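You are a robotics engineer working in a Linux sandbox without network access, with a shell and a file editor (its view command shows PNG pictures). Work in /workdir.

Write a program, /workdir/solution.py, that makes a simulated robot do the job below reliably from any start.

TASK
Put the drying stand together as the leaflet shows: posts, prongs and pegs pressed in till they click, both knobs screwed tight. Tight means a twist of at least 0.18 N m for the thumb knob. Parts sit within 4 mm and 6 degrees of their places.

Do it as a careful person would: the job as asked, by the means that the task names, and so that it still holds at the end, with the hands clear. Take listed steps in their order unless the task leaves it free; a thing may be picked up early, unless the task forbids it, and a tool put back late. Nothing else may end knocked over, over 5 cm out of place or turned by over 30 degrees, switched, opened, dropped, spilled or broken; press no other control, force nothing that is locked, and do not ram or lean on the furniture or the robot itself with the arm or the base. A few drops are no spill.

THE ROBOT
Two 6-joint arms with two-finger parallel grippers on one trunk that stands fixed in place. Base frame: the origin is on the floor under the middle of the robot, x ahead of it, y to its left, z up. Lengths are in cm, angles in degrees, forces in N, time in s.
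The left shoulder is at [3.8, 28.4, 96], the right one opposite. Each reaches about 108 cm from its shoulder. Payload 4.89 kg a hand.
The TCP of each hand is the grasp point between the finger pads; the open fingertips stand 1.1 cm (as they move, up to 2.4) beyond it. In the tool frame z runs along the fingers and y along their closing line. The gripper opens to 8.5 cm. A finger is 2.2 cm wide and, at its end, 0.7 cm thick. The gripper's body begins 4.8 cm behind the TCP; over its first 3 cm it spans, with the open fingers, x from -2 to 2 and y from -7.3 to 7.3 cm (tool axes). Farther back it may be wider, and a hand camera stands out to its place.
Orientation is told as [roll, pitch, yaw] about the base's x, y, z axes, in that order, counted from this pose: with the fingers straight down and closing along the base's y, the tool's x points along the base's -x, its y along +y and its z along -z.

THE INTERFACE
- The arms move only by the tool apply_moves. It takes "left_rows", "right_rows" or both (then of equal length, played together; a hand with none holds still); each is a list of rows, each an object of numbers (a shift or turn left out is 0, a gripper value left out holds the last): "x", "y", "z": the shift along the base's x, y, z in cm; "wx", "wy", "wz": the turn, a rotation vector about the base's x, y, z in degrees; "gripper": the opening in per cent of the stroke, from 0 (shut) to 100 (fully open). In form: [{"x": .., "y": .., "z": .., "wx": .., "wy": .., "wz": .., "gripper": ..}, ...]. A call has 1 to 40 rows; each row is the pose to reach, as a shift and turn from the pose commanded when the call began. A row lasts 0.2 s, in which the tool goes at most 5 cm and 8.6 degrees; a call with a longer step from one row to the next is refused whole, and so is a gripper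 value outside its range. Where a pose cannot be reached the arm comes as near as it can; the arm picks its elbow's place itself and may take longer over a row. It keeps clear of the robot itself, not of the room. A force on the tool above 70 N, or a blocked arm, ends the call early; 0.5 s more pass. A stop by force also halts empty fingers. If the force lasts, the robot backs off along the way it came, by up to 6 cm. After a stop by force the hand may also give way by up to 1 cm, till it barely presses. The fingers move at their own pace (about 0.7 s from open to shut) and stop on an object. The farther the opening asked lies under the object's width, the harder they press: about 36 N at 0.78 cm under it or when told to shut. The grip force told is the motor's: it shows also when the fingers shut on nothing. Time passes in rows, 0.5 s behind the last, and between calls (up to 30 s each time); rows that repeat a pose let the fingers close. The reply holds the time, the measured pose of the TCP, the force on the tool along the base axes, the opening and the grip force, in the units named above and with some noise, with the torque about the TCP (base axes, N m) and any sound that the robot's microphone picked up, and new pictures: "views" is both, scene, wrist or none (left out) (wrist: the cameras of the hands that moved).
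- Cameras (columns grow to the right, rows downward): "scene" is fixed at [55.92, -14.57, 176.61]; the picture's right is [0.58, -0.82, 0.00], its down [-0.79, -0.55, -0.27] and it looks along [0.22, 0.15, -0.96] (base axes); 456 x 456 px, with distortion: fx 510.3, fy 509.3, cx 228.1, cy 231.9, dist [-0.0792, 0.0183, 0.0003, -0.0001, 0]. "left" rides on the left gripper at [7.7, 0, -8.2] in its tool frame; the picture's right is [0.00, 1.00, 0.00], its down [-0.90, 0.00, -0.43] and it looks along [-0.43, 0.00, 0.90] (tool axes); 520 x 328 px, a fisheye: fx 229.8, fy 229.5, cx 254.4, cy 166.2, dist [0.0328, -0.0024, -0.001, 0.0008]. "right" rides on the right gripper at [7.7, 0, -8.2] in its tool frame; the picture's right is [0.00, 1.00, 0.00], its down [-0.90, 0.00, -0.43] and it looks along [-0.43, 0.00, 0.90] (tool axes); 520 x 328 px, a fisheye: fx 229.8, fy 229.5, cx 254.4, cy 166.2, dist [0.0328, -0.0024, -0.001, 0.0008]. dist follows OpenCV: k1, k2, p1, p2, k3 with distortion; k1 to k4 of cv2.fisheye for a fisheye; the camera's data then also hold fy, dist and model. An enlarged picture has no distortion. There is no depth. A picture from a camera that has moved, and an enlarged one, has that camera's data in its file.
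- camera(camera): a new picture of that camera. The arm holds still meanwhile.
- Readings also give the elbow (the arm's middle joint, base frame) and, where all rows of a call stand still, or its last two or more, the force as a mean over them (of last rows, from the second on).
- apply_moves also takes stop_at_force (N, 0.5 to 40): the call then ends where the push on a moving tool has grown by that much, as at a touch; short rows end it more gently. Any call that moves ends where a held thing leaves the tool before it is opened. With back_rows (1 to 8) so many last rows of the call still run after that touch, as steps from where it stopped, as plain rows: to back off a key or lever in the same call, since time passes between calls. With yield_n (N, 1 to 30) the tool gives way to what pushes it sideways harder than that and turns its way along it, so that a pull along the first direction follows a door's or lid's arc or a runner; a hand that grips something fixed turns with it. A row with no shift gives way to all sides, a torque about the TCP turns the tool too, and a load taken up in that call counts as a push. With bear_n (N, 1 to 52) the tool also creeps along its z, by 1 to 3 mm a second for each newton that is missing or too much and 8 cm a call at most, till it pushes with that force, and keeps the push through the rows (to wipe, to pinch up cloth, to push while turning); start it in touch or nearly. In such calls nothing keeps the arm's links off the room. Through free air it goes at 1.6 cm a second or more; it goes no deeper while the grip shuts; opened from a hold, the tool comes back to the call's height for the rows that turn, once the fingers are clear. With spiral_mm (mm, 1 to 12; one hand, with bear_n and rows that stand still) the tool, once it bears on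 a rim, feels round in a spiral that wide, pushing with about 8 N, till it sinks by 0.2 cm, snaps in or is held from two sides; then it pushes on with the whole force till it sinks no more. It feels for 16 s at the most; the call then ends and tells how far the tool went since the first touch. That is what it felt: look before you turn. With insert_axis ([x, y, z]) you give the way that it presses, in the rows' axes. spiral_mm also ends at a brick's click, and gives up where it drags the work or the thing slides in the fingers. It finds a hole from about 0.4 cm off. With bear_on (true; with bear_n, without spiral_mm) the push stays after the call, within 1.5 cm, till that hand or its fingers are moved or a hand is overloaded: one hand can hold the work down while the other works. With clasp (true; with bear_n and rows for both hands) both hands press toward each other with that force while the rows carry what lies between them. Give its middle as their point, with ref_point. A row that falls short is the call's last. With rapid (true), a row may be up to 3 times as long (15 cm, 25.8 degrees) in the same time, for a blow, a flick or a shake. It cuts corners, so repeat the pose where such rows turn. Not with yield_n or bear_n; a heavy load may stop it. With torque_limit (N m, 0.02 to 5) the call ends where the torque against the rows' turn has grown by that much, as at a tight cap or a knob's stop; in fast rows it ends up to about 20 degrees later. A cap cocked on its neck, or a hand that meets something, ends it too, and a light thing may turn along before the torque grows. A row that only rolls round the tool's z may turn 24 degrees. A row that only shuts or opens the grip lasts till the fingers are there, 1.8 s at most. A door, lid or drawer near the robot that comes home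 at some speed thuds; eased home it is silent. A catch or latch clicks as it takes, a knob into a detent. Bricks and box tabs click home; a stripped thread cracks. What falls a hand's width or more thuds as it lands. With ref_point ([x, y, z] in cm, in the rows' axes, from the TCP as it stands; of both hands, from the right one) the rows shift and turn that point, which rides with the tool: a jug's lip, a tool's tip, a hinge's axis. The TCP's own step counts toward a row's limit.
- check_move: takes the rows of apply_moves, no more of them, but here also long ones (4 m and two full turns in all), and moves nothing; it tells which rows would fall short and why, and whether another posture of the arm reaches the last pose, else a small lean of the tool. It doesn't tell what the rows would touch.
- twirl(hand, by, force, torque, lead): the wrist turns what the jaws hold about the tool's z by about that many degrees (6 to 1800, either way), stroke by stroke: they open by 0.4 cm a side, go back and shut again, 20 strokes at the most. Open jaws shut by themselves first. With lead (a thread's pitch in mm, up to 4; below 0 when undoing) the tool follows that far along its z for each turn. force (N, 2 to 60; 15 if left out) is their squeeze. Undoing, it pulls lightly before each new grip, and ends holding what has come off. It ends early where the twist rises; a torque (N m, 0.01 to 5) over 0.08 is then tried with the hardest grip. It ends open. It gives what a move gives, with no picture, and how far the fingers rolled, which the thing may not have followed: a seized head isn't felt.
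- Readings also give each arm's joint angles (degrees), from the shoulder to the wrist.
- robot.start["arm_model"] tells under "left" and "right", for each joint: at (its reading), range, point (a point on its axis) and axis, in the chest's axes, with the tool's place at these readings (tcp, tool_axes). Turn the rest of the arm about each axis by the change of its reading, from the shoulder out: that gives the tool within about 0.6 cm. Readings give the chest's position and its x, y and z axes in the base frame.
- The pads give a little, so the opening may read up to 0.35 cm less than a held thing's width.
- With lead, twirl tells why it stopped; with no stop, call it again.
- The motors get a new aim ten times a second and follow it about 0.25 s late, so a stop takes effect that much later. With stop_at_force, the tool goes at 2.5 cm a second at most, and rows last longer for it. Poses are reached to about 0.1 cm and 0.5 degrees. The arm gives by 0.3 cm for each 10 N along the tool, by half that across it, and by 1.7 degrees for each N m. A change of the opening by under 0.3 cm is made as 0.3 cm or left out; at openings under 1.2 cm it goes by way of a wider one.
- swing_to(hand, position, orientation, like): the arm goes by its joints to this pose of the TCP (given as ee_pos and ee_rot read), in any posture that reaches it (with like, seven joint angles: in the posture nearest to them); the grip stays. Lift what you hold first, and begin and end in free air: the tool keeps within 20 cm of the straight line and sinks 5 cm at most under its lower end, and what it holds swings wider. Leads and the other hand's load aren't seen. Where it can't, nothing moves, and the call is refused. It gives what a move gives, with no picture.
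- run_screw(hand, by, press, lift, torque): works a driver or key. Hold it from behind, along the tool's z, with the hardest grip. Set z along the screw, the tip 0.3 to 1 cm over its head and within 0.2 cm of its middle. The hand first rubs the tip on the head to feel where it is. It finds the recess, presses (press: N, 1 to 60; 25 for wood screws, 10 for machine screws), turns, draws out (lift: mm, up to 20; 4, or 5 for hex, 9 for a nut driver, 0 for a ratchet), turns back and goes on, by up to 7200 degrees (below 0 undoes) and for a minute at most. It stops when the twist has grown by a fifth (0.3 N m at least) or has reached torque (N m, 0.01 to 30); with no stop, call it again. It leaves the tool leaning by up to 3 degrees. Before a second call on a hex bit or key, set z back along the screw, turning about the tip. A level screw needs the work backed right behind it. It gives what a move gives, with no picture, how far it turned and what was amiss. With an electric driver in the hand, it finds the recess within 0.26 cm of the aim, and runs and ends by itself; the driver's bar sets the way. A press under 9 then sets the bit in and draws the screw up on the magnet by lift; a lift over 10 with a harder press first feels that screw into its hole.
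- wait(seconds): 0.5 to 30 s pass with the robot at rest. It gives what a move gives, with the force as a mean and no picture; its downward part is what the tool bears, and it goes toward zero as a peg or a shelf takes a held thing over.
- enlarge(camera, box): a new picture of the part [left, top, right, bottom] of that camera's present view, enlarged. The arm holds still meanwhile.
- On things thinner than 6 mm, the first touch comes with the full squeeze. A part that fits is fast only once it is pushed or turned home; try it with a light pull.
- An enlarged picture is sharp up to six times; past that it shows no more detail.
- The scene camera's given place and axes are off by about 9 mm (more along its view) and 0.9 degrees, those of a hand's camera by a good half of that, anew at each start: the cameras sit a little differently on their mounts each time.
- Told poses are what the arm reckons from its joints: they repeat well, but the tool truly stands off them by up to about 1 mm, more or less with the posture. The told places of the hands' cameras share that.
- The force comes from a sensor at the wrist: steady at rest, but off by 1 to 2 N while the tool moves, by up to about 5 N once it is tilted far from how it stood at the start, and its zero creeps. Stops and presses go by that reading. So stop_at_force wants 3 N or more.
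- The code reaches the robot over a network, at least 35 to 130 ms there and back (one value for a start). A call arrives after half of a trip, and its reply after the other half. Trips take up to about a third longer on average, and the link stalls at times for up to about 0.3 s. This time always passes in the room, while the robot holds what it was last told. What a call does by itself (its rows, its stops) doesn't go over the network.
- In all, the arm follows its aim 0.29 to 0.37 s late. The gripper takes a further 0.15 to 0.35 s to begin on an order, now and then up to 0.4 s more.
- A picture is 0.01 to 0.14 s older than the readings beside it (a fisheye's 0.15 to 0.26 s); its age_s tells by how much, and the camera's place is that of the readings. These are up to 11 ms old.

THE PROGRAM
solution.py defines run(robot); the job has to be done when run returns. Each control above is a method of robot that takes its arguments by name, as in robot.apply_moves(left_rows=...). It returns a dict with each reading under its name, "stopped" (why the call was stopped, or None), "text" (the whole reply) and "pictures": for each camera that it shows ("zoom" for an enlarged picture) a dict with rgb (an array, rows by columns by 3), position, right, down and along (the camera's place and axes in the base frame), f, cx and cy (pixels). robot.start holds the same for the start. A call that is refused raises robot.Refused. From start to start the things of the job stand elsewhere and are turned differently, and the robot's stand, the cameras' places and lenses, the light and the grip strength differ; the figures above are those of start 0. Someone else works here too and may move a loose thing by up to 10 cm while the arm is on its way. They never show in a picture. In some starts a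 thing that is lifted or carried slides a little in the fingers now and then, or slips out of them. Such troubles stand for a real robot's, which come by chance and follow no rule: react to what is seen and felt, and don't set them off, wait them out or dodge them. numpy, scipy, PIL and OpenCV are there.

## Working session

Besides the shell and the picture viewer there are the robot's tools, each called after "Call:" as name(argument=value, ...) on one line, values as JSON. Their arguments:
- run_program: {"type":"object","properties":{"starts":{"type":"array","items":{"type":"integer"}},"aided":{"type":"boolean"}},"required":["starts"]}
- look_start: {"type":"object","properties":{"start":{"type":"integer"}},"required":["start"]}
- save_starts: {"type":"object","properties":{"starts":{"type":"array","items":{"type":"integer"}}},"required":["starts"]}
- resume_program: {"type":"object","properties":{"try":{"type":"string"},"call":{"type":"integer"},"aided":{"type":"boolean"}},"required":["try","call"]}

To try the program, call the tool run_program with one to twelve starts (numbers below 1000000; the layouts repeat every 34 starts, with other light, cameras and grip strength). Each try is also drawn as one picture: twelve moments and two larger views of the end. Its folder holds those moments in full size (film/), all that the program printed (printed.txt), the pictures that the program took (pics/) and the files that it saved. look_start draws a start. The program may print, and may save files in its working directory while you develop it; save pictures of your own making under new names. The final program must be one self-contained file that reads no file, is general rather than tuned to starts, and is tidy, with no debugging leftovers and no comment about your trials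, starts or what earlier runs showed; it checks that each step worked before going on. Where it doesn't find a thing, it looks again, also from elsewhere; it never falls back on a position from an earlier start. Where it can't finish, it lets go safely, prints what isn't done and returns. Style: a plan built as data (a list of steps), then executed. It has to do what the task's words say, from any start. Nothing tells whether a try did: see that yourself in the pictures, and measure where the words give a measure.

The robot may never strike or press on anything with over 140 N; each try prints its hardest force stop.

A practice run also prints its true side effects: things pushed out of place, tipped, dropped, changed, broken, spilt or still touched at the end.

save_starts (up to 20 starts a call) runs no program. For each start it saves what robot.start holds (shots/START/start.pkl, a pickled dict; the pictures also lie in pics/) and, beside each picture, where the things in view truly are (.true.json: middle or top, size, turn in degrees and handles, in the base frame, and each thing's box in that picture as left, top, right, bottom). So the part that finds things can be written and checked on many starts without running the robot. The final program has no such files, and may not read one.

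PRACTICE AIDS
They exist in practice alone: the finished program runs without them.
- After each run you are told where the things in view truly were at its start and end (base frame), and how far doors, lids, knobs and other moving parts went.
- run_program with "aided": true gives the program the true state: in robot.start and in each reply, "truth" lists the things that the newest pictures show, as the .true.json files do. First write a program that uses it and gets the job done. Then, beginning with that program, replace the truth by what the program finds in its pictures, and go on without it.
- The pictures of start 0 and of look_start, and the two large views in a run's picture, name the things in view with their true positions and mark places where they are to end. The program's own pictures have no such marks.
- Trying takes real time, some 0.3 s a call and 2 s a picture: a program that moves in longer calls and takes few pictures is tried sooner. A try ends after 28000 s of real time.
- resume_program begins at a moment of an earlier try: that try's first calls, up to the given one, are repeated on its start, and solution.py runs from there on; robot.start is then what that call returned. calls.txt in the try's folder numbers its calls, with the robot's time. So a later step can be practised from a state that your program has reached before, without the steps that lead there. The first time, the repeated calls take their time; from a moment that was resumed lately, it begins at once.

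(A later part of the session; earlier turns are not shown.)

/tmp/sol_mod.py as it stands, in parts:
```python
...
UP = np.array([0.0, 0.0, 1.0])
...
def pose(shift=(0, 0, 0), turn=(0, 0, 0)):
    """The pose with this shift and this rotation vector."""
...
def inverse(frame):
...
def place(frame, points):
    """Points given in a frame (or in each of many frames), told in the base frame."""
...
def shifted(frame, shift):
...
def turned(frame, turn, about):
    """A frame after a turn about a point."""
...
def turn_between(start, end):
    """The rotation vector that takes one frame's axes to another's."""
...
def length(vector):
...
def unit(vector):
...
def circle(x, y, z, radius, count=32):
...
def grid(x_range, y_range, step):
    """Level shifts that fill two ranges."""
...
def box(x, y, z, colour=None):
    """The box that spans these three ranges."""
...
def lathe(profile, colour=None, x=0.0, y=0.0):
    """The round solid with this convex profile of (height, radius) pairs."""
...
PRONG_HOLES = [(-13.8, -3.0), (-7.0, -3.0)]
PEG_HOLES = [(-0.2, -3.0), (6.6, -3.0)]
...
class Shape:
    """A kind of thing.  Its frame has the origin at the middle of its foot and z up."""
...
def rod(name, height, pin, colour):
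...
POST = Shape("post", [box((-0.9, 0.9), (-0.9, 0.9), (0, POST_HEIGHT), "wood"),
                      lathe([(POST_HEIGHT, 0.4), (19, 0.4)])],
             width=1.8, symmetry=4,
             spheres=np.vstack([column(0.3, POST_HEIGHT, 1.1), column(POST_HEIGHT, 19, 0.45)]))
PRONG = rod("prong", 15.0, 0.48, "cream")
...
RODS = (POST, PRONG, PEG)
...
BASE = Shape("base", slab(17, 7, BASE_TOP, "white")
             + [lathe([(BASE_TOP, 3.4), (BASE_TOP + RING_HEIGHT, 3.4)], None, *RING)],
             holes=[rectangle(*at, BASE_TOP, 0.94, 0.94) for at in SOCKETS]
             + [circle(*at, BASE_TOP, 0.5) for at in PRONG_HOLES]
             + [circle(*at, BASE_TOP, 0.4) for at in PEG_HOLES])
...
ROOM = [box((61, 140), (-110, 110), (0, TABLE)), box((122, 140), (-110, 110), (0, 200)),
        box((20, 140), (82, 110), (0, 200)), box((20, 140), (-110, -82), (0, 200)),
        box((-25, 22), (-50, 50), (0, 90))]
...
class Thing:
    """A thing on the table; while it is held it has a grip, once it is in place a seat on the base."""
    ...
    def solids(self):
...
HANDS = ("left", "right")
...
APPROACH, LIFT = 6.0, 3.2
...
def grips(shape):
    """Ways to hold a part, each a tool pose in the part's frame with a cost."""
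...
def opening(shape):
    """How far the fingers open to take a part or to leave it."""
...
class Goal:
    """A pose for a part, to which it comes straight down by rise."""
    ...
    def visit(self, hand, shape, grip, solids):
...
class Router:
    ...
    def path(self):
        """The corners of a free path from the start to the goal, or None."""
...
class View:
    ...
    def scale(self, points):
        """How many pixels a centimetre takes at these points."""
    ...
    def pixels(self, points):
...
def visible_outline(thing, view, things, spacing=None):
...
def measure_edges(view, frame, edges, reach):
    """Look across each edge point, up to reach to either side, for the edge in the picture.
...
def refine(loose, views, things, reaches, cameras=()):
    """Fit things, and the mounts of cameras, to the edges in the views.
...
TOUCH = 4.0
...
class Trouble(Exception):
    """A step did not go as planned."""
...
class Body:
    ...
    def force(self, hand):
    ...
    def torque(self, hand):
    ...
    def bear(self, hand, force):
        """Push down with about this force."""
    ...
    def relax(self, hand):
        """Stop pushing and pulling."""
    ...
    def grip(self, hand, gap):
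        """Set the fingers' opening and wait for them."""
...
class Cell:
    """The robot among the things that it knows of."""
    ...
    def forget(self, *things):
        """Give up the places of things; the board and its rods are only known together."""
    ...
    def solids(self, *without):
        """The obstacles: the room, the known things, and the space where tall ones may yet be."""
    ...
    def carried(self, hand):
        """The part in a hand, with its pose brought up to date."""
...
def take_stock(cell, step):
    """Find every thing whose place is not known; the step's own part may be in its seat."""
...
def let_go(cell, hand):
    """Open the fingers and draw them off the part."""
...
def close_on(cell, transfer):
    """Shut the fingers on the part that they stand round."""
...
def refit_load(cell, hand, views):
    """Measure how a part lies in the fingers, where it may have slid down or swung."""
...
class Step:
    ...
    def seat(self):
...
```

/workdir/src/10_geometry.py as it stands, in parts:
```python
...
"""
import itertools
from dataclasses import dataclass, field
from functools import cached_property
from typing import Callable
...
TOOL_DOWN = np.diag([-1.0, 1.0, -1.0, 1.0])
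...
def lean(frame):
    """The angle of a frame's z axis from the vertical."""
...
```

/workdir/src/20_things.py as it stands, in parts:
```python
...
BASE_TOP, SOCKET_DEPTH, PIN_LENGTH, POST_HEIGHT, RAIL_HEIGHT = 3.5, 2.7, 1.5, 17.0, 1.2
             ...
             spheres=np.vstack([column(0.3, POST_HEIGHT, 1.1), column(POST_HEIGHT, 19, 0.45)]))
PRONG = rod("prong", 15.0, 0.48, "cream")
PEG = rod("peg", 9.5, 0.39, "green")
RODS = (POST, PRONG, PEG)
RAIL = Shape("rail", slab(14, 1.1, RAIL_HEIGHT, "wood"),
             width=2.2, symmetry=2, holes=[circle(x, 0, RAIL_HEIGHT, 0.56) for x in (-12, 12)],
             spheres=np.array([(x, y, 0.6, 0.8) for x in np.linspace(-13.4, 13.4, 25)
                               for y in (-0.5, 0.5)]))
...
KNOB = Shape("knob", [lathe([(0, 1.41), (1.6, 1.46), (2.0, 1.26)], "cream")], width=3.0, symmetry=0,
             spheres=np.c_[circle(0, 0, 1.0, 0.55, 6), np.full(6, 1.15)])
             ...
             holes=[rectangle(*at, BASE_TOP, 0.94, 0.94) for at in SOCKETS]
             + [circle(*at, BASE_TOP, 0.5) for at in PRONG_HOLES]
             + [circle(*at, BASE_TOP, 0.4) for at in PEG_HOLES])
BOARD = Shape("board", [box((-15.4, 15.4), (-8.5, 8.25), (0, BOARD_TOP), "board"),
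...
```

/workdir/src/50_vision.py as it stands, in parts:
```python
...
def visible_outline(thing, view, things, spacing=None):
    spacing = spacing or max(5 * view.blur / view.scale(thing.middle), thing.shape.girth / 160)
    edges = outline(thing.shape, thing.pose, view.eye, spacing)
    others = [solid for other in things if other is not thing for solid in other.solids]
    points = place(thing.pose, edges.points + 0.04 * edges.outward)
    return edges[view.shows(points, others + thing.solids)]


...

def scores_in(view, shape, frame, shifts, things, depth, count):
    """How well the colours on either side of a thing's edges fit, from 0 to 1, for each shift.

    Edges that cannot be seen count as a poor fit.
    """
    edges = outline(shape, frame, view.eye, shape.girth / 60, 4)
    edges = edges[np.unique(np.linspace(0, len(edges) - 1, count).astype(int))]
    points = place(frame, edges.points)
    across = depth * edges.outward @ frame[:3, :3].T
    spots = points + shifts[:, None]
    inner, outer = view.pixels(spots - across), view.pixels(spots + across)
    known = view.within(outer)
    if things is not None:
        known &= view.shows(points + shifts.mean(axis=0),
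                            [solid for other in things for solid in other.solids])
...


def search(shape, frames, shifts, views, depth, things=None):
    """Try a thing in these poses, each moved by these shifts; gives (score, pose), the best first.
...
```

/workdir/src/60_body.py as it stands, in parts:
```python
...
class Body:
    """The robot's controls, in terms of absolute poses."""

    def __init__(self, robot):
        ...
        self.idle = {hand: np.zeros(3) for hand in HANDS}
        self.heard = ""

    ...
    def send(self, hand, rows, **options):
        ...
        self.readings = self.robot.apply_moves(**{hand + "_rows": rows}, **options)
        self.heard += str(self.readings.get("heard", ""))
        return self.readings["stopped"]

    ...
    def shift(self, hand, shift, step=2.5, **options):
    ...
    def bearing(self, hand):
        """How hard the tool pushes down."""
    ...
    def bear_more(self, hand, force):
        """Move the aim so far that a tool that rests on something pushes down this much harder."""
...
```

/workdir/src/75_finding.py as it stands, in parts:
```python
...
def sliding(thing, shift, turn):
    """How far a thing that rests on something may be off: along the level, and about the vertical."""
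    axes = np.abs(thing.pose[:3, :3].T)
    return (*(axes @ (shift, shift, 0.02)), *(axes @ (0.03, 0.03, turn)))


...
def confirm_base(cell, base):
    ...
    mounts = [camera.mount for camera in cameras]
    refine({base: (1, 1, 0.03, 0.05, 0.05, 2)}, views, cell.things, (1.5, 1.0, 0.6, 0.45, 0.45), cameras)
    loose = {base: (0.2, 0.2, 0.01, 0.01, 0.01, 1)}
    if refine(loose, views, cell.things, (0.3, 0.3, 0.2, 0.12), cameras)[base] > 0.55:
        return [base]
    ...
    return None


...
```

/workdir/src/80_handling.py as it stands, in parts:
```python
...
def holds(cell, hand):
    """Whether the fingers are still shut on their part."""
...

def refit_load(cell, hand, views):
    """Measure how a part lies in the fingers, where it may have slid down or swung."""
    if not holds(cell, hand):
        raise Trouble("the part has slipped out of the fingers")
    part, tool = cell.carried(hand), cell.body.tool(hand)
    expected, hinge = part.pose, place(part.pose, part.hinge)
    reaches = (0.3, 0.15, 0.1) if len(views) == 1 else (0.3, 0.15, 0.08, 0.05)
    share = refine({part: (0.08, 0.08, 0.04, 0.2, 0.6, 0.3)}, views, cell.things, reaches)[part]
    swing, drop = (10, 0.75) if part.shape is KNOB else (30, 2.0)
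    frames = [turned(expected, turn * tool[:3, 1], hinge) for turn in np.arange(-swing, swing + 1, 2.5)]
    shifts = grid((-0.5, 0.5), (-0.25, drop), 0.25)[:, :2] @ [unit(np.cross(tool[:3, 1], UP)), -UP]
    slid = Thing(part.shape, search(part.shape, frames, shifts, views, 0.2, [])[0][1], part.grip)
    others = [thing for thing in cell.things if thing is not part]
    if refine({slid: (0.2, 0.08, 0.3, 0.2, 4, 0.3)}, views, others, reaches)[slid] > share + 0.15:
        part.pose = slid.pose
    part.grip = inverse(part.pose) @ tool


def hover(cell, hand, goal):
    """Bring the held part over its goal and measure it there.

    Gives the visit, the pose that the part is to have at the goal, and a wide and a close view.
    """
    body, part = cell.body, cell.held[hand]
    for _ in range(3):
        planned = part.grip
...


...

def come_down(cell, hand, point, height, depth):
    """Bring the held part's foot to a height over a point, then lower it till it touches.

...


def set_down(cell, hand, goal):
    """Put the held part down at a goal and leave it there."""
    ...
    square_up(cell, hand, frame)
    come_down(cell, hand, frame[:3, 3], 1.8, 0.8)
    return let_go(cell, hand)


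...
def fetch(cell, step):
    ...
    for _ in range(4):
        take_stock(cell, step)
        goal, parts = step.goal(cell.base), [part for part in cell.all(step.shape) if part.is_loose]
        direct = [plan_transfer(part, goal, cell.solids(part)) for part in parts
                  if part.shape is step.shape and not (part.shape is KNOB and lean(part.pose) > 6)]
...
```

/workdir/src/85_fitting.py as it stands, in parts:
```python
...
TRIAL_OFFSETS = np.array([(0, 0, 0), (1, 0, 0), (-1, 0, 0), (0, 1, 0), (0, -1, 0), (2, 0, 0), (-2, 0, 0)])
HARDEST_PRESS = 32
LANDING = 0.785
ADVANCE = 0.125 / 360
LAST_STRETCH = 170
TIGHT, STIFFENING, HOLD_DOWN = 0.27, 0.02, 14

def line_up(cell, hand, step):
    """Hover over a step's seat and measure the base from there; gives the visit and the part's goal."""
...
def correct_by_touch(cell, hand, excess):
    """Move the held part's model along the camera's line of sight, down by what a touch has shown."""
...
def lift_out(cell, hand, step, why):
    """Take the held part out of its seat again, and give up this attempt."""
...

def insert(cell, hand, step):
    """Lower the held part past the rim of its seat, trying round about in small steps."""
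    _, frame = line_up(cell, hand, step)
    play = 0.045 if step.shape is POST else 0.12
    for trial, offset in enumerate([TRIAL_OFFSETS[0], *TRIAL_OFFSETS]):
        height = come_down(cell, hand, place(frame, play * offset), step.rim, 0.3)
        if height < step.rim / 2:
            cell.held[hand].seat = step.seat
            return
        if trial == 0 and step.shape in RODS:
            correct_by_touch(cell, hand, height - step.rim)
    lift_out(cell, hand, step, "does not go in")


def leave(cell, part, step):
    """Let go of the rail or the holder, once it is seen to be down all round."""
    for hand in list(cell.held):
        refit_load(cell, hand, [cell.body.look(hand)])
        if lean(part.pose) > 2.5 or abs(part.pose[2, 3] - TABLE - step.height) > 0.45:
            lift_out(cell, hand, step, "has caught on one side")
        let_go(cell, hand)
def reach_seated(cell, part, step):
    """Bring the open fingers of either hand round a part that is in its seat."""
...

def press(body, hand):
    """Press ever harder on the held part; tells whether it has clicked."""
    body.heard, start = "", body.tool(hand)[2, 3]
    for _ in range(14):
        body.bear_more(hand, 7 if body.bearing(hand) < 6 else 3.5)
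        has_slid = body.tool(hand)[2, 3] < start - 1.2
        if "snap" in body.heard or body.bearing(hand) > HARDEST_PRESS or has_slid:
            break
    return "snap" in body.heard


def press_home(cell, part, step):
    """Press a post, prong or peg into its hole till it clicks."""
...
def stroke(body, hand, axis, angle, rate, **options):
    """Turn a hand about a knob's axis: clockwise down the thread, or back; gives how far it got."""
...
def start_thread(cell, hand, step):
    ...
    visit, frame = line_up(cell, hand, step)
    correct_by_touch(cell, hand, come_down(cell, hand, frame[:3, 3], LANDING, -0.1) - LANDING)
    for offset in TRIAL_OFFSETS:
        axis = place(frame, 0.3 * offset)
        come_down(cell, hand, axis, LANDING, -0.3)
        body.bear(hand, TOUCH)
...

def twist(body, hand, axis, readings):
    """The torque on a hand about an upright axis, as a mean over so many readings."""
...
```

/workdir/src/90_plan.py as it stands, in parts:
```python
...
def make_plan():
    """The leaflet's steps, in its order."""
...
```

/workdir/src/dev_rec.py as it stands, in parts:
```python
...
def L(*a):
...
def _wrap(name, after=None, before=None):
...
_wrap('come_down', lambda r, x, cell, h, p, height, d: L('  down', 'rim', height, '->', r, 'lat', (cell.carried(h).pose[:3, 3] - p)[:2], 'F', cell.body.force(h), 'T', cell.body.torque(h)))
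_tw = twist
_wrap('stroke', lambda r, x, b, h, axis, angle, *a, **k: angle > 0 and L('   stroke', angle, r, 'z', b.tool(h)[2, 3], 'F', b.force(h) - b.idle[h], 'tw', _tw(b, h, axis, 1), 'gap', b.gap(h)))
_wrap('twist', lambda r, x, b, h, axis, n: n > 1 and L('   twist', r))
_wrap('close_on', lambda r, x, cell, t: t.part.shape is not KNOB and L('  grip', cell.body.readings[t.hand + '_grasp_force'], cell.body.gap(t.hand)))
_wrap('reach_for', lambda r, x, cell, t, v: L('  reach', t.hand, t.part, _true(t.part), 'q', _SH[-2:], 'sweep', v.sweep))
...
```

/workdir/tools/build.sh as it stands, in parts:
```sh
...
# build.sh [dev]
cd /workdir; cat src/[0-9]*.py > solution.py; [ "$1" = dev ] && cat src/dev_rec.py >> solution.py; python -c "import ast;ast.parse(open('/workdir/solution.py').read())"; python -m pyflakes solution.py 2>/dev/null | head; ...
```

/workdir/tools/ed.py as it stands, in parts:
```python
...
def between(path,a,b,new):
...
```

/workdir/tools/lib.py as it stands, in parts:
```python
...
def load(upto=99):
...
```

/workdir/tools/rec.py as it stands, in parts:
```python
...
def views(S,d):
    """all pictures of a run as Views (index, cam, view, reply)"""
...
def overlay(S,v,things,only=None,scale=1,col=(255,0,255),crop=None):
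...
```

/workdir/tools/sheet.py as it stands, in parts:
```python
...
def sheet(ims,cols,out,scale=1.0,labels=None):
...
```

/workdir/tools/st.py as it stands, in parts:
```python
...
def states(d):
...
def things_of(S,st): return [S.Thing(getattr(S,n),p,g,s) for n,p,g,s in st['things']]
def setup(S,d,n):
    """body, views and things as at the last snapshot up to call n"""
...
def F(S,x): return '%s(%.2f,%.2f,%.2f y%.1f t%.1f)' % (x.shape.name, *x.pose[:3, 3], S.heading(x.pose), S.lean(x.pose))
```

View /workdir/pics/sheet.png

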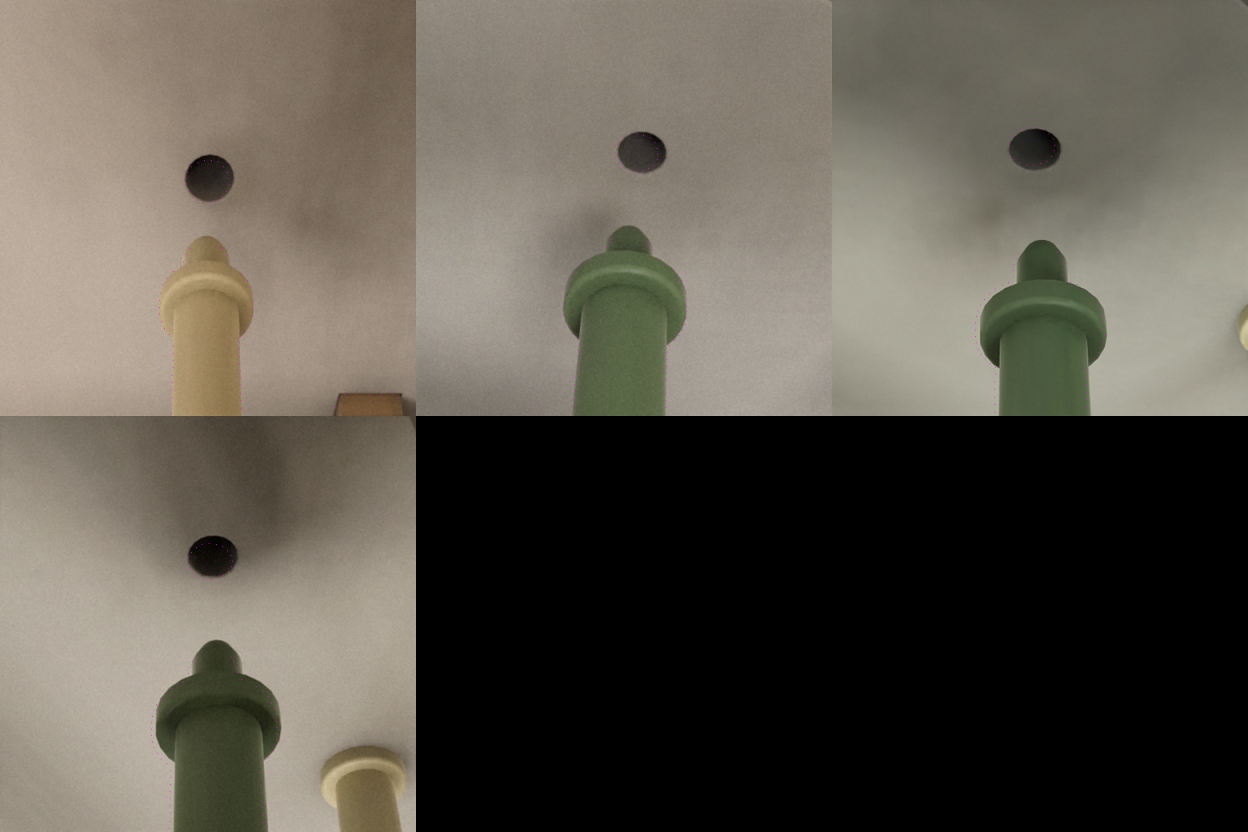

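```bash
cd /workdir/tools; cat > t16.py <<'EOF'
from st import *
S=load(); globals().update({k:v for k,v in vars(S).items() if not k.startswith('__')})
for a in sys.argv[1:]:
    run,n=a.split(':'); n=int(n)
    b,V,W,st=setup(S,run,n)
    h,i=next(iter(st['held'].items())); p=W[i]
    v=[v for v in V if v.index==st['n']][0]; p.pose=v.tools[h]@inverse(p.grip)
    B=[t for t in W if t.shape is BASE][0]; B.pose[2,3]=73.97
    at=min(PRONG_HOLES+PEG_HOLES,key=lambda a:length(place(B.pose,(*a,0))[:2]-p.pose[:2,3]))
    out=[]
    for r in np.arange(.38,.6,.02):
        t=Thing(Shape('h',[box((-.1,.1),(-.1,.1),(3.3,3.4))],holes=[circle(0,0,3.5,r)]),B.pose@pose((*at,0)))
        out.append('%.2f:%.2f'%(r,refine({t:(.2,.2,.001,.001,.001,.001)},[v],[],(.3,.15,.08,.05))[t]))
    print(a,p.shape.name,*out)
    out=[]; p0=p.pose.copy()
    for pin in ((.44,.46,.48,.5) if p.shape is PRONG else (.35,.37,.39,.41)):
      for tip,tl in ((.53,.45),(.45,.55),(.35,.65)):
        sh=rod('x',p.shape.height,pin,p.shape.solids[0].colour); sh.solids[2]=lathe([(0,tip*pin),(tl,pin),(1.5,pin)],sh.solids[0].colour)
        t=Thing(sh,p0.copy(),p.grip); refine({t:(.08,.08,.04,.2,.6,.3)},[v],[],(.3,.15,.08,.05))
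        e=visible_outline(t,v,[],.03); e=e[e.points[:,2]<1.45]; seen,nr,fit=measure_edges(v,t.pose,e,.08)
        m=((seen-v.pixels(place(t.pose,e.points)))*nr).sum(1)/v.scale(t.pose[:3,3])
        out.append('%.2f/%.2f:%.0f'%(pin,tip,1000*np.sqrt(np.mean(m[fit>.2]**2))))
    print('   ',*out)
EOF
python t16.py 020_start0:460 020_start8:413 020_start0:486 020_start8:439 020_start17:458
```

```text
020_start0:460 prong 0.38:0.32 0.40:0.37 0.42:0.39 0.44:0.37 0.46:0.45 0.48:0.42 0.50:0.56 0.52:0.64 0.54:0.99 0.56:0.75 0.58:0.48
    0.44/0.53:56 0.44/0.45:49 0.44/0.35:22 0.46/0.53:51 0.46/0.45:51 0.46/0.35:51 0.48/0.53:56 0.48/0.45:47 0.48/0.35:49 0.50/0.53:36 0.50/0.45:38 0.50/0.35:40
020_start8:413 prong 0.38:0.40 0.40:0.44 0.42:0.40 0.44:0.42 0.46:0.49 0.48:0.48 0.50:0.46 0.52:0.80 0.54:0.98 0.56:0.66 0.58:0.59
    0.44/0.53:73 0.44/0.45:42 0.44/0.35:49 0.46/0.53:51 0.46/0.45:48 0.46/0.35:50 0.48/0.53:30 0.48/0.45:49 0.48/0.35:47 0.50/0.53:20 0.50/0.45:54 0.50/0.35:43
020_start0:486 peg 0.38:0.55 0.40:0.51 0.42:0.67 0.44:0.99 0.46:0.62 0.48:0.43 0.50:0.32 0.52:0.25 0.54:0.22 0.56:0.20 0.58:0.18
    0.35/0.53:54 0.35/0.45:48 0.35/0.35:58 0.37/0.53:39 0.37/0.45:50 0.37/0.35:50 0.39/0.53:30 0.39/0.45:47 0.39/0.35:45 0.41/0.53:25 0.41/0.45:41 0.41/0.35:39
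020_start8:439 peg 0.38:0.34 0.40:0.53 0.42:0.68 0.44:0.97 0.46:0.54 0.48:0.43 0.50:0.30 0.52:0.25 0.54:0.25 0.56:0.19 0.58:0.18
    0.35/0.53:56 0.35/0.45:45 0.35/0.35:43 0.37/0.53:39 0.37/0.45:40 0.37/0.35:36 0.39/0.53:22 0.39/0.45:44 0.39/0.35:29 0.41/0.53:19 0.41/0.45:34 0.41/0.35:33
020_start17:458 peg 0.38:0.54 0.40:0.46 0.42:0.58 0.44:0.97 0.46:0.70 0.48:0.41 0.50:0.36 0.52:0.36 0.54:0.37 0.56:0.23 0.58:0.18
    0.35/0.53:60 0.35/0.45:47 0.35/0.35:36 0.37/0.53:47 0.37/0.45:56 0.37/0.35:48 0.39/0.53:37 0.39/0.45:58 0.39/0.35:45 0.41/0.53:37 0.41/0.45:43 0.41/0.35:46
```

```bash
cd /workdir; python - <<'EOF'
import sys; sys.path.insert(0,'/workdir/tools'); from ed import *
sub('20_things.py','rod("prong", 15.0, 0.48','rod("prong", 15.0, 0.5')
sub('20_things.py','rod("peg", 9.5, 0.39','rod("peg", 9.5, 0.4')
sub('20_things.py','circle(*at, BASE_TOP, 0.5)','circle(*at, BASE_TOP, 0.54)')
sub('20_things.py','circle(*at, BASE_TOP, 0.4)','circle(*at, BASE_TOP, 0.44)')
sub('75_finding.py','''    return (*(axes @ (shift, shift, 0.02)), *(axes @ (0.03, 0.03, turn)))''','''    return (*(axes @ (shift, shift, 0.002)), *(axes @ (0.005, 0.005, turn)))''')
sub('75_finding.py','''{base: (1, 1, 0.03, 0.05, 0.05, 2)}''','{base: sliding(base, 1, 2)}')
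sub('75_finding.py','''    loose = {base: (0.2, 0.2, 0.01, 0.01, 0.01, 1)}
    if refine(loose, views,''','''    if refine({base: sliding(base, 0.2, 1)}, views,''')
between('85_fitting.py','def twist(',None,'''def twist(body, hand, axis):
    """The torque on a hand about an upright axis."""
    return (body.torque(hand) + np.cross(body.tool(hand)[:3, 3] - axis, body.force(hand)) / 100)[2]


def tighten(body, hand, axis, sweep, idle):
    """Turn a knob in small steps, holding its post down.

    Gives how far it went, and whether two steps in a row have shown it to be tight.
    """
    body.bear(hand, HOLD_DOWN)
    gone, twists = 0.0, [0.0, 0.0]
    while sweep - gone > 1:
        gone += stroke(body, hand, axis, min(sweep - gone, 8 if twists[-1] < TIGHT / 2 else 3), 4)
        twists.append(twist(body, hand, axis) - idle)
        if min(twists[-2:]) > TIGHT:
            return gone + stroke(body, hand, axis, -0.6, 1), True
    return gone, False


def screw_down(cell, knob, step):
    """Turn a knob on its stud, stroke by stroke, till it is tight."""
    body, transfer = cell.body, reach_seated(cell, knob, step)
    hand, sweep, axis = transfer.hand, transfer.leave.sweep, knob.pose[:3, 3]
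    left, is_tight, idle = (knob.seat[2, 3] - step.height) / ADVANCE, False, []
    body.heard = ""
    while not is_tight and left > -720:
        idle.append(twist(body, hand, axis))
        close_on(cell, transfer)
        gone = 0.0
        if left > LAST_STRETCH + 20:
            if len(idle) == 1:
                body.bear(hand, TOUCH)
            gone = stroke(body, hand, axis, min(sweep, left - LAST_STRETCH), 8, torque_limit=TIGHT)
        if gone < sweep - 20:
            more, is_tight = tighten(body, hand, axis, sweep - gone, np.median(idle))
            gone += more
        if is_tight and body.heard.rfind("pop") > body.heard.rfind("snap"):
            press(body, hand)
        left -= gone
        knob.seat = shifted(step.seat, max(left, 0) * ADVANCE * UP)
        body.relax(hand)
        body.grip(hand, opening(KNOB))
        stroke(body, hand, axis, -gone, 8)
    let_go(cell, hand)
    if not is_tight:
        cell.forget(knob)
        raise Trouble("the knob does not get tight")
''')
sub('85_fitting.py','TIGHT, STIFFENING, HOLD_DOWN = 0.27, 0.02, 14','TIGHT, HOLD_DOWN = 0.25, 14')
sub('dev_rec.py',"_tw(b, h, axis, 1)","twist(b, h, axis)")
sub('dev_rec.py',"_tw = twist\n","")
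sub('dev_rec.py',"_wrap('twist', lambda r, x, b, h, axis, n: n > 1 and L('   twist', r))\n","_wrap('tighten', lambda r, x, b, h, axis, sweep, idle: L('   tighten', r, 'idle', idle))\n")
EOF
cd tools; cat > t17.py <<'EOF'
"""perturb the expected in-hand pose and see what refit_load recovers"""
from st import *
S=load(); globals().update({k:v for k,v in vars(S).items() if not k.startswith('__')})
kinds=sys.argv[1].split(','); rng=np.random.default_rng(1); res={}
for run in sys.argv[2:]:
    d='/workdir/runs/'+run; ST=states(d); b,V=views(S,d); seen=set()
    for s in ST:
        if s['tag']!='load' or not s['held']: continue
        W=things_of(S,s); h,i=next(iter(s['held'].items())); p=W[i]
        vs=[v for v in V if s['n']-1<=v.index<=s['n'] and v.cam==h]
        if p.shape.name not in kinds or len(vs)<2 or (p.shape is PEG and PEG in seen): continue
        seen.add(p.shape)
        for k,(m,g) in s['cams'].items(): b.cameras[k].mount=m.copy()
        tool=vs[-1].tools[h]
        class C: pass
        cell=C(); cell.things=W; cell.held={h:p}; cell.body=C(); cell.body.tool=lambda h:tool; cell.body.gap=lambda h:p.shape.width-.1; cell.carried=lambda h:Cell.carried(cell,h)
        g0=p.grip.copy(); S.refit_load(cell,h,vs); ref=p.pose.copy(); g1=p.grip.copy()
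        for dz,dx,rot in ((0,0,0),(.3,0,0),(.6,0,0),(1.2,0,0),(.3,.2,2),(.5,0,-5),(.2,0,10)):
            if p.shape is KNOB and dz>.7: continue
            # the model is nominal, the true part has slid: equivalent to a model that is off the other way
            hinge=place(ref,place(g1,(0,0,.5)))
            e=shifted(turned(ref,rot*tool[:3,1],hinge),dz*UP+dx*unit(np.cross(tool[:3,1],UP)))
            p.grip=inverse(e)@tool; S.refit_load(cell,h,vs)
            foot=(-12*(p.shape is RAIL),0,0); dlt=place(p.pose,foot)-place(ref,foot); sight=place(ref,foot)-vs[0].eye
            lat=length((dlt-sight*dlt[2]/sight[2])[:2])
            res.setdefault((p.shape.name,dz,dx,rot),[]).append((dlt[2],lat,turn_between(ref,p.pose)@tool[:3,1]))
for k,v in res.items():
    v=np.array(v); print(k,'dz',v[:,0].round(1),'lat max %.2f'%v[:,1].max(),'rot',v[:,2].round(0))
EOF
time python t17.py post,prong,peg,knob,rail 020_start0 020_start8 020_start17
```

```text
('post', 0, 0, 0) dz [ 0.  0.  0.  0. -0.  0.] lat max 0.20 rot [-0. -0. -0. -0.  0. -0.]
('post', 0.3, 0, 0) dz [0.3 0.3 0.3 0.3 0.3 0.3] lat max 0.21 rot [0. 1. 1. 0. 1. 0.]
('post', 0.6, 0, 0) dz [0.6 0.6 0.6 0.6 0.6 0.6] lat max 0.35 rot [ 1.  0.  1.  1. -0.  0.]
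('post', 1.2, 0, 0) dz [1.2 1.2 1.2 1.2 1.2 1.2] lat max 0.70 rot [ 0.  0.  0.  0. -0.  0.]
('post', 0.3, 0.2, 2) dz [0.3 0.3 0.3 0.3 0.3 0.3] lat max 0.17 rot [1. 1. 1. 1. 1. 1.]
('post', 0.5, 0, -5) dz [ 0.1  0.  -0.1  0.1 -0.3 -0.2] lat max 0.21 rot [-1. -0. -0. -1. -0. -1.]
('post', 0.2, 0, 10) dz [ 0.  -0.3  0.  -0.  -0.2  0.2] lat max 0.20 rot [-1. -1.  0. -0. -0. -0.]
('rail', 0, 0, 0) dz [ 0.1 -0.  -0. ] lat max 0.02 rot [ 1.  0. -0.]
('rail', 0.3, 0, 0) dz [0.1 0.1 0. ] lat max 0.05 rot [-0. -1. -1.]
('rail', 0.6, 0, 0) dz [ 0.1 -0.  -0.2] lat max 0.04 rot [ 2.  0. -1.]
('rail', 1.2, 0, 0) dz [ 0.1 -0.  -0. ] lat max 0.04 rot [2. 0. 0.]
('rail', 0.3, 0.2, 2) dz [0.4 0.4 0.5] lat max 0.34 rot [1. 2. 2.]
('rail', 0.5, 0, -5) dz [-0.  -0.  -0.1] lat max 0.08 rot [-4.  0. -5.]
('rail', 0.2, 0, 10) dz [ 0.1 -0.  -0.2] lat max 0.04 rot [ 2.  0. -1.]
('knob', 0, 0, 0) dz [ 0.  0. -0.  0.  0. -0.  0. -0.] lat max 0.01 rot [ 0.  1. -0.  1. -0. -0.  0.  0.]
('knob', 0.3, 0, 0) dz [ 0.  -0.1 -0.   0.1  0.1  0.   0.3 -0. ] lat max 0.15 rot [ 1. 12.  1.  2.  1.  1.  0. -2.]
('knob', 0.6, 0, 0) dz [ 0.  -0.1 -0.   0.1 -0.  -0.   0.6 -0. ] lat max 0.16 rot [ 3. 12.  1.  2. -0. -1.  0.  3.]
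('knob', 0.3, 0.2, 2) dz [ 0.  -0.1 -0.   0.1 -0.  -0.   0.3  0. ] lat max 0.13 rot [ 5. 10.  6.  3. -2. -2.  2.  4.]
('knob', 0.5, 0, -5) dz [ 0.1 -0.2  0.2  0.1 -0.  -0.   0.5 -0. ] lat max 0.25 rot [ -7. -12. -13.   2.  -1.  -1.  -6.   2.]
('knob', 0.2, 0, 10) dz [ 0.2 -0.1  0.2  0.1 -0.  -0.   0.5 -0. ] lat max 0.17 rot [10. 13. 10.  3. -1. -1.  0.  4.]
('prong', 0, 0, 0) dz [-0. -0. -0. -0. -0. -0.] lat max 0.03 rot [ 0. -0.  0.  0. -0. -0.]
('prong', 0.3, 0, 0) dz [0.3 0.2 0.3 0.3 0.3 0.3] lat max 0.21 rot [ 1.  1.  1.  1.  1. -0.]
('prong', 0.6, 0, 0) dz [ 0.6  0.  -0.2 -0.3  0.6  0.6] lat max 0.40 rot [ 1.  1. -2. -2.  1. -0.]
('prong', 1.2, 0, 0) dz [-0.   0.  -0.3 -0.3 -0.2  1.2] lat max 0.76 rot [ 2.  2. -1.  0. -0. -0.]
('prong', 0.3, 0.2, 2) dz [0.3 0.3 0.3 0.3 0.3 0.3] lat max 0.07 rot [2. 2. 2. 2. 2. 2.]
('prong', 0.5, 0, -5) dz [-0.   0.  -0.8 -0.2 -0.3  0.5] lat max 1.40 rot [ 2.  2. -2. -1. -1. -5.]
('prong', 0.2, 0, 10) dz [-1.1  0.  -1.5 -0.9 -1.   0. ] lat max 1.88 rot [-3.  2. -6. -5. -5. -9.]
('peg', 0, 0, 0) dz [-0. -0. -0.] lat max 0.00 rot [ 0.  0. -0.]
('peg', 0.3, 0, 0) dz [ 0.2 -0.1 -0.2] lat max 0.16 rot [ 1. -1. -4.]
('peg', 0.6, 0, 0) dz [-0.1 -0.1 -0.1] lat max 0.04 rot [ 1. -1.  1.]
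('peg', 1.2, 0, 0) dz [-0.1 -0.1 -0.1] lat max 0.08 rot [ 1.  1. -2.]
('peg', 0.3, 0.2, 2) dz [ 0.2 -0.1 -0.2] lat max 0.19 rot [ 3. -1. -5.]
('peg', 0.5, 0, -5) dz [-0.5 -0.1 -0.1] lat max 0.29 rot [-7. -3. -0.]
('peg', 0.2, 0, 10) dz [-0.5 -0.2 -0.3] lat max 0.29 rot [-8. -2. -4.]
real	0m50.404s
user	0m48.827s
sys	0m0.943s
```

```bash
cd /workdir; python - <<'EOF'
import sys; sys.path.insert(0,'/workdir/tools'); from ed import *
sub('50_vision.py','''    spacing = spacing or max(5 * view.blur / view.scale(thing.middle), thing.shape.girth / 160)
''','''    spacing = spacing or max(5 * view.blur / view.scale(thing.middle),
                             thing.shape.girth / (160 if view.model else 600))
''')
sub('50_vision.py','''def scores_in(''','''def agreement(thing, views, things):
    """How closely a thing's edges lie on those in the views, from 0 to 1.

    In each view the few edges that run across count as much as those that run upright.
    """
    shares = []
    for view in views:
        edges = visible_outline(thing, view, things, 3 * view.blur / view.scale(thing.middle))
        if len(edges):
            seen, normals, fit = measure_edges(view, thing.pose, edges, 0.1)
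            misses = length(seen - view.pixels(place(thing.pose, edges.points))) / view.blur
            good, across = (fit > 0.3) * np.exp(-0.5 * misses ** 2), np.abs(normals[:, 1]) > 0.7
            shares += [good[some].mean() for some in (across, ~across) if some.sum() > 4]
    return np.mean(shares or [0.0])


def scores_in(''')
between('80_handling.py','def refit_load','def hover','''def refit_load(cell, hand, views):
    """Measure how a part lies in the fingers, where it may have slid down or swung."""
    if not holds(cell, hand):
        raise Trouble("the part has slipped out of the fingers")
    part, tool = cell.carried(hand), cell.body.tool(hand)
    others = [thing for thing in cell.things if thing is not part]
    reaches = (0.3, 0.15, 0.1) if len(views) == 1 else (0.3, 0.15, 0.08, 0.05)

    def fitted(frames, shifts, loose, doubt):
        way = Thing(part.shape, search(part.shape, frames, shifts, views, 0.15, [])[0][1], part.grip)
        refine({way: loose}, views, others, reaches)
        return agreement(way, views, others) - doubt, way.pose

    drops = grid((0, 0), (-0.3, 0.8 if part.shape is KNOB else 2.0), 0.1)[:, 1:2] * -UP
    ways = [fitted([part.pose], np.zeros((1, 3)), (0.1, 0.08, 0.04, 0.2, 0.6, 0.3), 0),
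            fitted([part.pose], drops, (0.1, 0.08, 0.3, 0.2, 0.6, 0.3), 0.06)]
    if part.shape is not KNOB:
        hinge = place(part.pose, part.hinge)
        frames = [turned(part.pose, turn * tool[:3, 1], hinge) for turn in np.arange(-30, 31, 2)]
        ways.append(fitted(frames, drops[::2], (0.15, 0.08, 0.3, 0.2, 4, 0.3), 0.1))
    part.pose = max(ways, key=lambda way: way[0])[1]
    part.grip = inverse(part.pose) @ tool


''')
EOF
cd tools; time python t17.py post,prong,peg,knob,rail 020_start0 020_start8 020_start17
```

```text
('post', 0, 0, 0) dz [ 0.   0.   0.   0.  -0.   0.1] lat max 0.01 rot [ 0. -0.  0. -0.  0. -0.]
('post', 0.3, 0, 0) dz [0.2 0.3 0.3 0.3 0.2 0.3] lat max 0.02 rot [1. 1. 1. 1. 1. 1.]
('post', 0.6, 0, 0) dz [-0.   0.1  0.1  0.5 -0.   0.2] lat max 0.03 rot [ 0. -0.  0.  1. -0.  0.]
('post', 1.2, 0, 0) dz [-0.   0.1  0.1  0.  -0.   0.2] lat max 0.01 rot [ 0. -0.  0. -0. -0.  0.]
('post', 0.3, 0.2, 2) dz [0.3 0.  0.3 0.3 0.3 0.3] lat max 0.01 rot [ 2. -0.  1.  1.  1.  1.]
('post', 0.5, 0, -5) dz [-0.1  0.2  0.1  0.  -0.   0.2] lat max 0.01 rot [-0.  1.  0. -0. -0.  0.]
('post', 0.2, 0, 10) dz [-0.1  0.   0.   0.1 -0.1  0.2] lat max 0.01 rot [-0. -0.  0. -0. -0.  1.]
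('rail', 0, 0, 0) dz [ 0. -0. -0.] lat max 0.01 rot [ 0.  0. -0.]
('rail', 0.3, 0, 0) dz [0. 0. 0.] lat max 0.04 rot [ 1. -1. -1.]
('rail', 0.6, 0, 0) dz [ 0. -0. -0.] lat max 0.02 rot [1. 0. 0.]
('rail', 1.2, 0, 0) dz [ 0. -0. -0.] lat max 0.02 rot [1. 0. 0.]
('rail', 0.3, 0.2, 2) dz [ 0.1 -0.   0. ] lat max 0.14 rot [-0.  1. -1.]
('rail', 0.5, 0, -5) dz [-0.  -0.3 -0.1] lat max 0.09 rot [-4. -3. -5.]
('rail', 0.2, 0, 10) dz [ 0. -0. -0.] lat max 0.02 rot [1. 0. 0.]
('knob', 0, 0, 0) dz [-0.  0. -0.  0.  0. -0.  0. -0.] lat max 0.01 rot [ 0.  0.  0.  1. -0. -1.  0.  0.]
('knob', 0.3, 0, 0) dz [-0.   0.  -0.   0.1  0.1 -0.   0.3 -0. ] lat max 0.05 rot [ 0.  0. -0.  2.  1. -1. -0.  0.]
('knob', 0.6, 0, 0) dz [-0.   0.  -0.   0.   0.  -0.   0.6 -0. ] lat max 0.09 rot [ 0.  0.  0.  1. -0. -1. -0.  0.]
('knob', 0.3, 0.2, 2) dz [ 0.  -0.1 -0.   0.1  0.  -0.   0.3 -0. ] lat max 0.06 rot [2. 2. 2. 3. 1. 1. 1. 2.]
('knob', 0.5, 0, -5) dz [ 0.   0.2 -0.  -0.1 -0.  -0.1 -0.1 -0. ] lat max 0.15 rot [-5. -5. -5. -5. -5. -4. -5. -5.]
('knob', 0.2, 0, 10) dz [ 0.2 -0.1  0.1  0.2  0.1  0.2 -0.3  0.2] lat max 0.34 rot [10. 10. 10.  8.  9.  9. 10. 10.]
('prong', 0, 0, 0) dz [-0. -0. -0. -0. -0. -0.] lat max 0.13 rot [ 0.  0.  0.  0. -0.  0.]
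('prong', 0.3, 0, 0) dz [-0.  -0.   0.2 -0.2 -0.1 -0.4] lat max 0.04 rot [ 0.  0.  1. -0. -0. -2.]
('prong', 0.6, 0, 0) dz [-0.  -0.  -0.2 -0.2 -0.1  0.1] lat max 0.19 rot [ 0.  0. -0. -0. -0. -1.]
('prong', 1.2, 0, 0) dz [-0.  -0.  -0.3 -0.2 -0.1  0.2] lat max 0.41 rot [ 0.  0. -1. -0. -0. -2.]
('prong', 0.3, 0.2, 2) dz [ 0.   0.  -0.3 -0.1 -0.1  0. ] lat max 0.08 rot [ 1.  1. -1.  1. -0. -0.]
('prong', 0.5, 0, -5) dz [-0.   0.  -0.3 -0.3 -0.2  0.1] lat max 0.10 rot [ 1.  0. -1. -1. -1. -1.]
('prong', 0.2, 0, 10) dz [-0.1 -0.  -0.5 -0.2 -0.1  0.1] lat max 0.09 rot [-1. -0. -2. -1. -1. -1.]
('peg', 0, 0, 0) dz [-0. -0. -0.] lat max 0.00 rot [ 0.  0. -0.]
('peg', 0.3, 0, 0) dz [ 0.2 -0.1 -0. ] lat max 0.03 rot [ 1. -0. -0.]
('peg', 0.6, 0, 0) dz [-0.  -0.1 -0.1] lat max 0.01 rot [ 0. -0. -0.]
('peg', 1.2, 0, 0) dz [-0.  -0.1 -0.1] lat max 0.01 rot [ 0. -0. -0.]
('peg', 0.3, 0.2, 2) dz [ 0.2 -0.1 -0.1] lat max 0.08 rot [ 2.  2. -1.]
('peg', 0.5, 0, -5) dz [-0.  -0.2 -0.2] lat max 0.17 rot [ 1. -4. -4.]
('peg', 0.2, 0, 10) dz [-0.1 -0.1 -0.1] lat max 0.11 rot [-1. -0. -3.]
real	1m12.123s
user	1m11.678s
sys	0m1.092s
```

```bash
cd /workdir; python - <<'EOF'
import sys; sys.path.insert(0,'/workdir/tools'); from ed import *
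between('80_handling.py','def come_down','def set_down','''def lower(cell, hand, point, lowest, force):
    """Lower the held part till it meets this force; gives how high over a point its foot has ended."""
    above = cell.carried(hand).pose[2, 3] - point[2]
    cell.body.shift(hand, (lowest - above) * UP, step=0.13, stop_at_force=force)
    if not holds(cell, hand):
        raise Trouble("the part has slipped out of the fingers")
    return cell.carried(hand).pose[2, 3] - point[2]


def come_down(cell, hand, point, height, lowest):
    """Bring the held part's foot to a height over a point, then lower it till it touches."""
    for more in (0.9, 0.4):
        cell.body.shift(hand, point + (height + more) * UP - cell.carried(hand).pose[:3, 3],
                        step=0.5, stop_at_force=2 * TOUCH)
    return lower(cell, hand, point, lowest, TOUCH)


''')
sub('80_handling.py','frame[:3, 3], 1.8, 0.8)','frame[:3, 3], 1.8, -0.8)')
between('85_fitting.py','def insert','def leave','''def insert(cell, hand, step):
    """Lower the held part past the rim of its seat, trying round about in small steps."""
    _, frame = line_up(cell, hand, step)
    part, play = cell.held[hand], 0.045 if step.shape is POST else 0.12
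    seen_grip = part.grip
    for trial, offset in enumerate([TRIAL_OFFSETS[0], *TRIAL_OFFSETS]):
        point = place(frame, play * offset)
        height = come_down(cell, hand, point, step.rim, -0.3)
        if step.shape in RODS and step.rim / 2 < height < step.rim - 0.15:
            height = lower(cell, hand, point, 0.4, 2 * TOUCH)
        if height < step.rim / 2:
            part.seat = step.seat
            return
        if trial == 0 and step.shape in RODS:
            correct_by_touch(cell, hand, height - step.rim)
    part.grip = seen_grip
    lift_out(cell, hand, step, "does not go in")


''')
sub('85_fitting.py','frame[:3, 3], LANDING, -0.1) - LANDING)','frame[:3, 3], LANDING, 0.1) - LANDING)')
sub('85_fitting.py','axis, LANDING, -0.3)','axis, LANDING, 0.3)')
between('85_fitting.py','def press(','def press_home','''def press(body, hand):
    """Press ever harder on the held part, till it clicks or slides in the fingers; tells if it has clicked."""
    start = body.tool(hand)[2, 3]
    for _ in range(14):
        if body.sound == "snap" or body.bearing(hand) > HARDEST_PRESS or body.tool(hand)[2, 3] < start - 1.4:
            break
        body.bear_more(hand, 7 if body.bearing(hand) < 6 else 3.5)
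    return body.sound == "snap"


''')
sub('85_fitting.py','''    body.heard = ""
    while''','''    while''')
sub('85_fitting.py','''if is_tight and body.heard.rfind("pop") > body.heard.rfind("snap"):''','''if body.sound == "pop":''')
sub('60_body.py','self.heard = ""','self.sound = None')
sub('60_body.py','''        self.heard += str(self.readings.get("heard", ""))
''','''        self.sound = [self.sound, *re.findall("snap|pop", str(self.readings.get("heard")))][-1]
''')
sub('60_body.py','''    """The robot's controls, in terms of absolute poses."""''','''    """The robot's controls, in terms of absolute poses; sound is the last one that a catch has made."""''')
sub('10_geometry.py','import itertools\n','import itertools\nimport re\n')
sub('90_plan.py','''    take_stock(cell, step)
    if not''','''    take_stock(cell, step)
    cell.body.sound = None
    if not''')
EOF
cd tools; cat > t18.py <<'EOF'
from st import *
S=load(); globals().update({k:v for k,v in vars(S).items() if not k.startswith('__')})
b,V,W,st=setup(S,'020_start10',108)
rail=[t for t in W if t.shape.name=='rail'][0]; base=[t for t in W if t.shape is BASE][0]
print([F(S,t) for t in W], rail.pose.round(2))
sol=ROOM+[s for t in W if t is not rail for s in t.solids]
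goal=make_plan()[2].goal(base)
for grip,c in grips(RAIL):
    for h in HANDS:
        p=Goal(rail.pose,LIFT).visit(h,RAIL,grip,sol); l=goal.visit(h,RAIL,grip,sol)
        if p or (l and abs(lean(grip@TOOL_DOWN))<1): print(h,'tilt %.0f'%lean(grip@TOOL_DOWN),grip[:3,3].round(1),p and round(p.cost,1),l and round(l.cost,1))
vs=[v for v in V if 118<=v.index<=124]
sheet([overlay(S,v,W,[rail]) for v in vs],2,'/workdir/pics/sheet.png',1)
EOF
python t18.py | cut -c1-900 | head -40
```

```text
Traceback (most recent call last):
  File "/workdir/tools/t18.py", line 4, in <module>
    rail=[t for t in W if t.shape.name=='rail'][0]; base=[t for t in W if t.shape is BASE][0]
         ~~~~~~~~~~~~~~~~~~~~~~~~~~~~~~~~~~~~~~^^^
IndexError: list index out of range
```

View /workdir/pics/sheet.png

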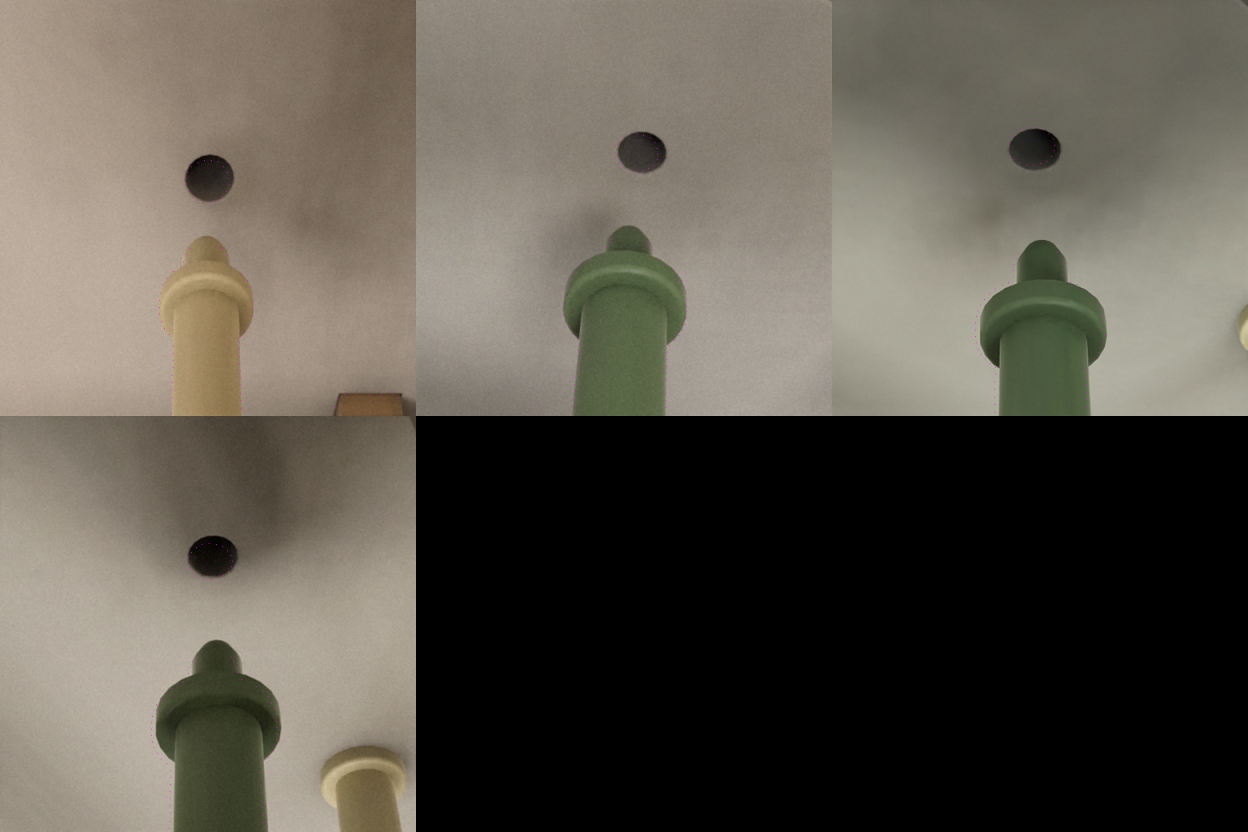

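```bash
cd /workdir/tools; sed -i "s/'020_start10',108/'020_start10',107/" t18.py; python t18.py | cut -c1-900 | head -40
```

```text
['base(87.89,14.24,73.93 y-90.2 t0.0)', 'board(87.67,-21.50,74.02 y-89.7 t0.0)', 'post(92.53,26.27,79.74 y-0.0 t0.3)', 'post(92.46,2.23,74.72 y-90.2 t0.0)', 'prong(92.85,-18.98,75.12 y-89.7 t0.0)', 'prong(92.88,-23.98,75.12 y-89.7 t0.0)', 'peg(92.90,-28.97,75.12 y-89.7 t0.0)', 'peg(92.93,-33.97,75.12 y-89.7 t0.0)', 'leaflet(107.25,5.11,73.66 y-101.1 t0.7)', 'rail(75.46,-21.66,74.46 y102.7 t26.7)', 'holder(86.39,-11.44,74.50 y-18.8 t0.3)', 'knob(83.19,-20.86,74.82 y0.2 t0.0)', 'knob(84.29,-34.53,74.65 y2.6 t7.3)'] [[-2.200e-01 -8.700e-01 -4.400e-01  7.546e+01]
 [ 9.800e-01 -1.900e-01 -1.100e-01 -2.166e+01]
 [ 1.000e-02 -4.500e-01  8.900e-01  7.446e+01]
 [ 0.000e+00  0.000e+00  0.000e+00  1.000e+00]]
```

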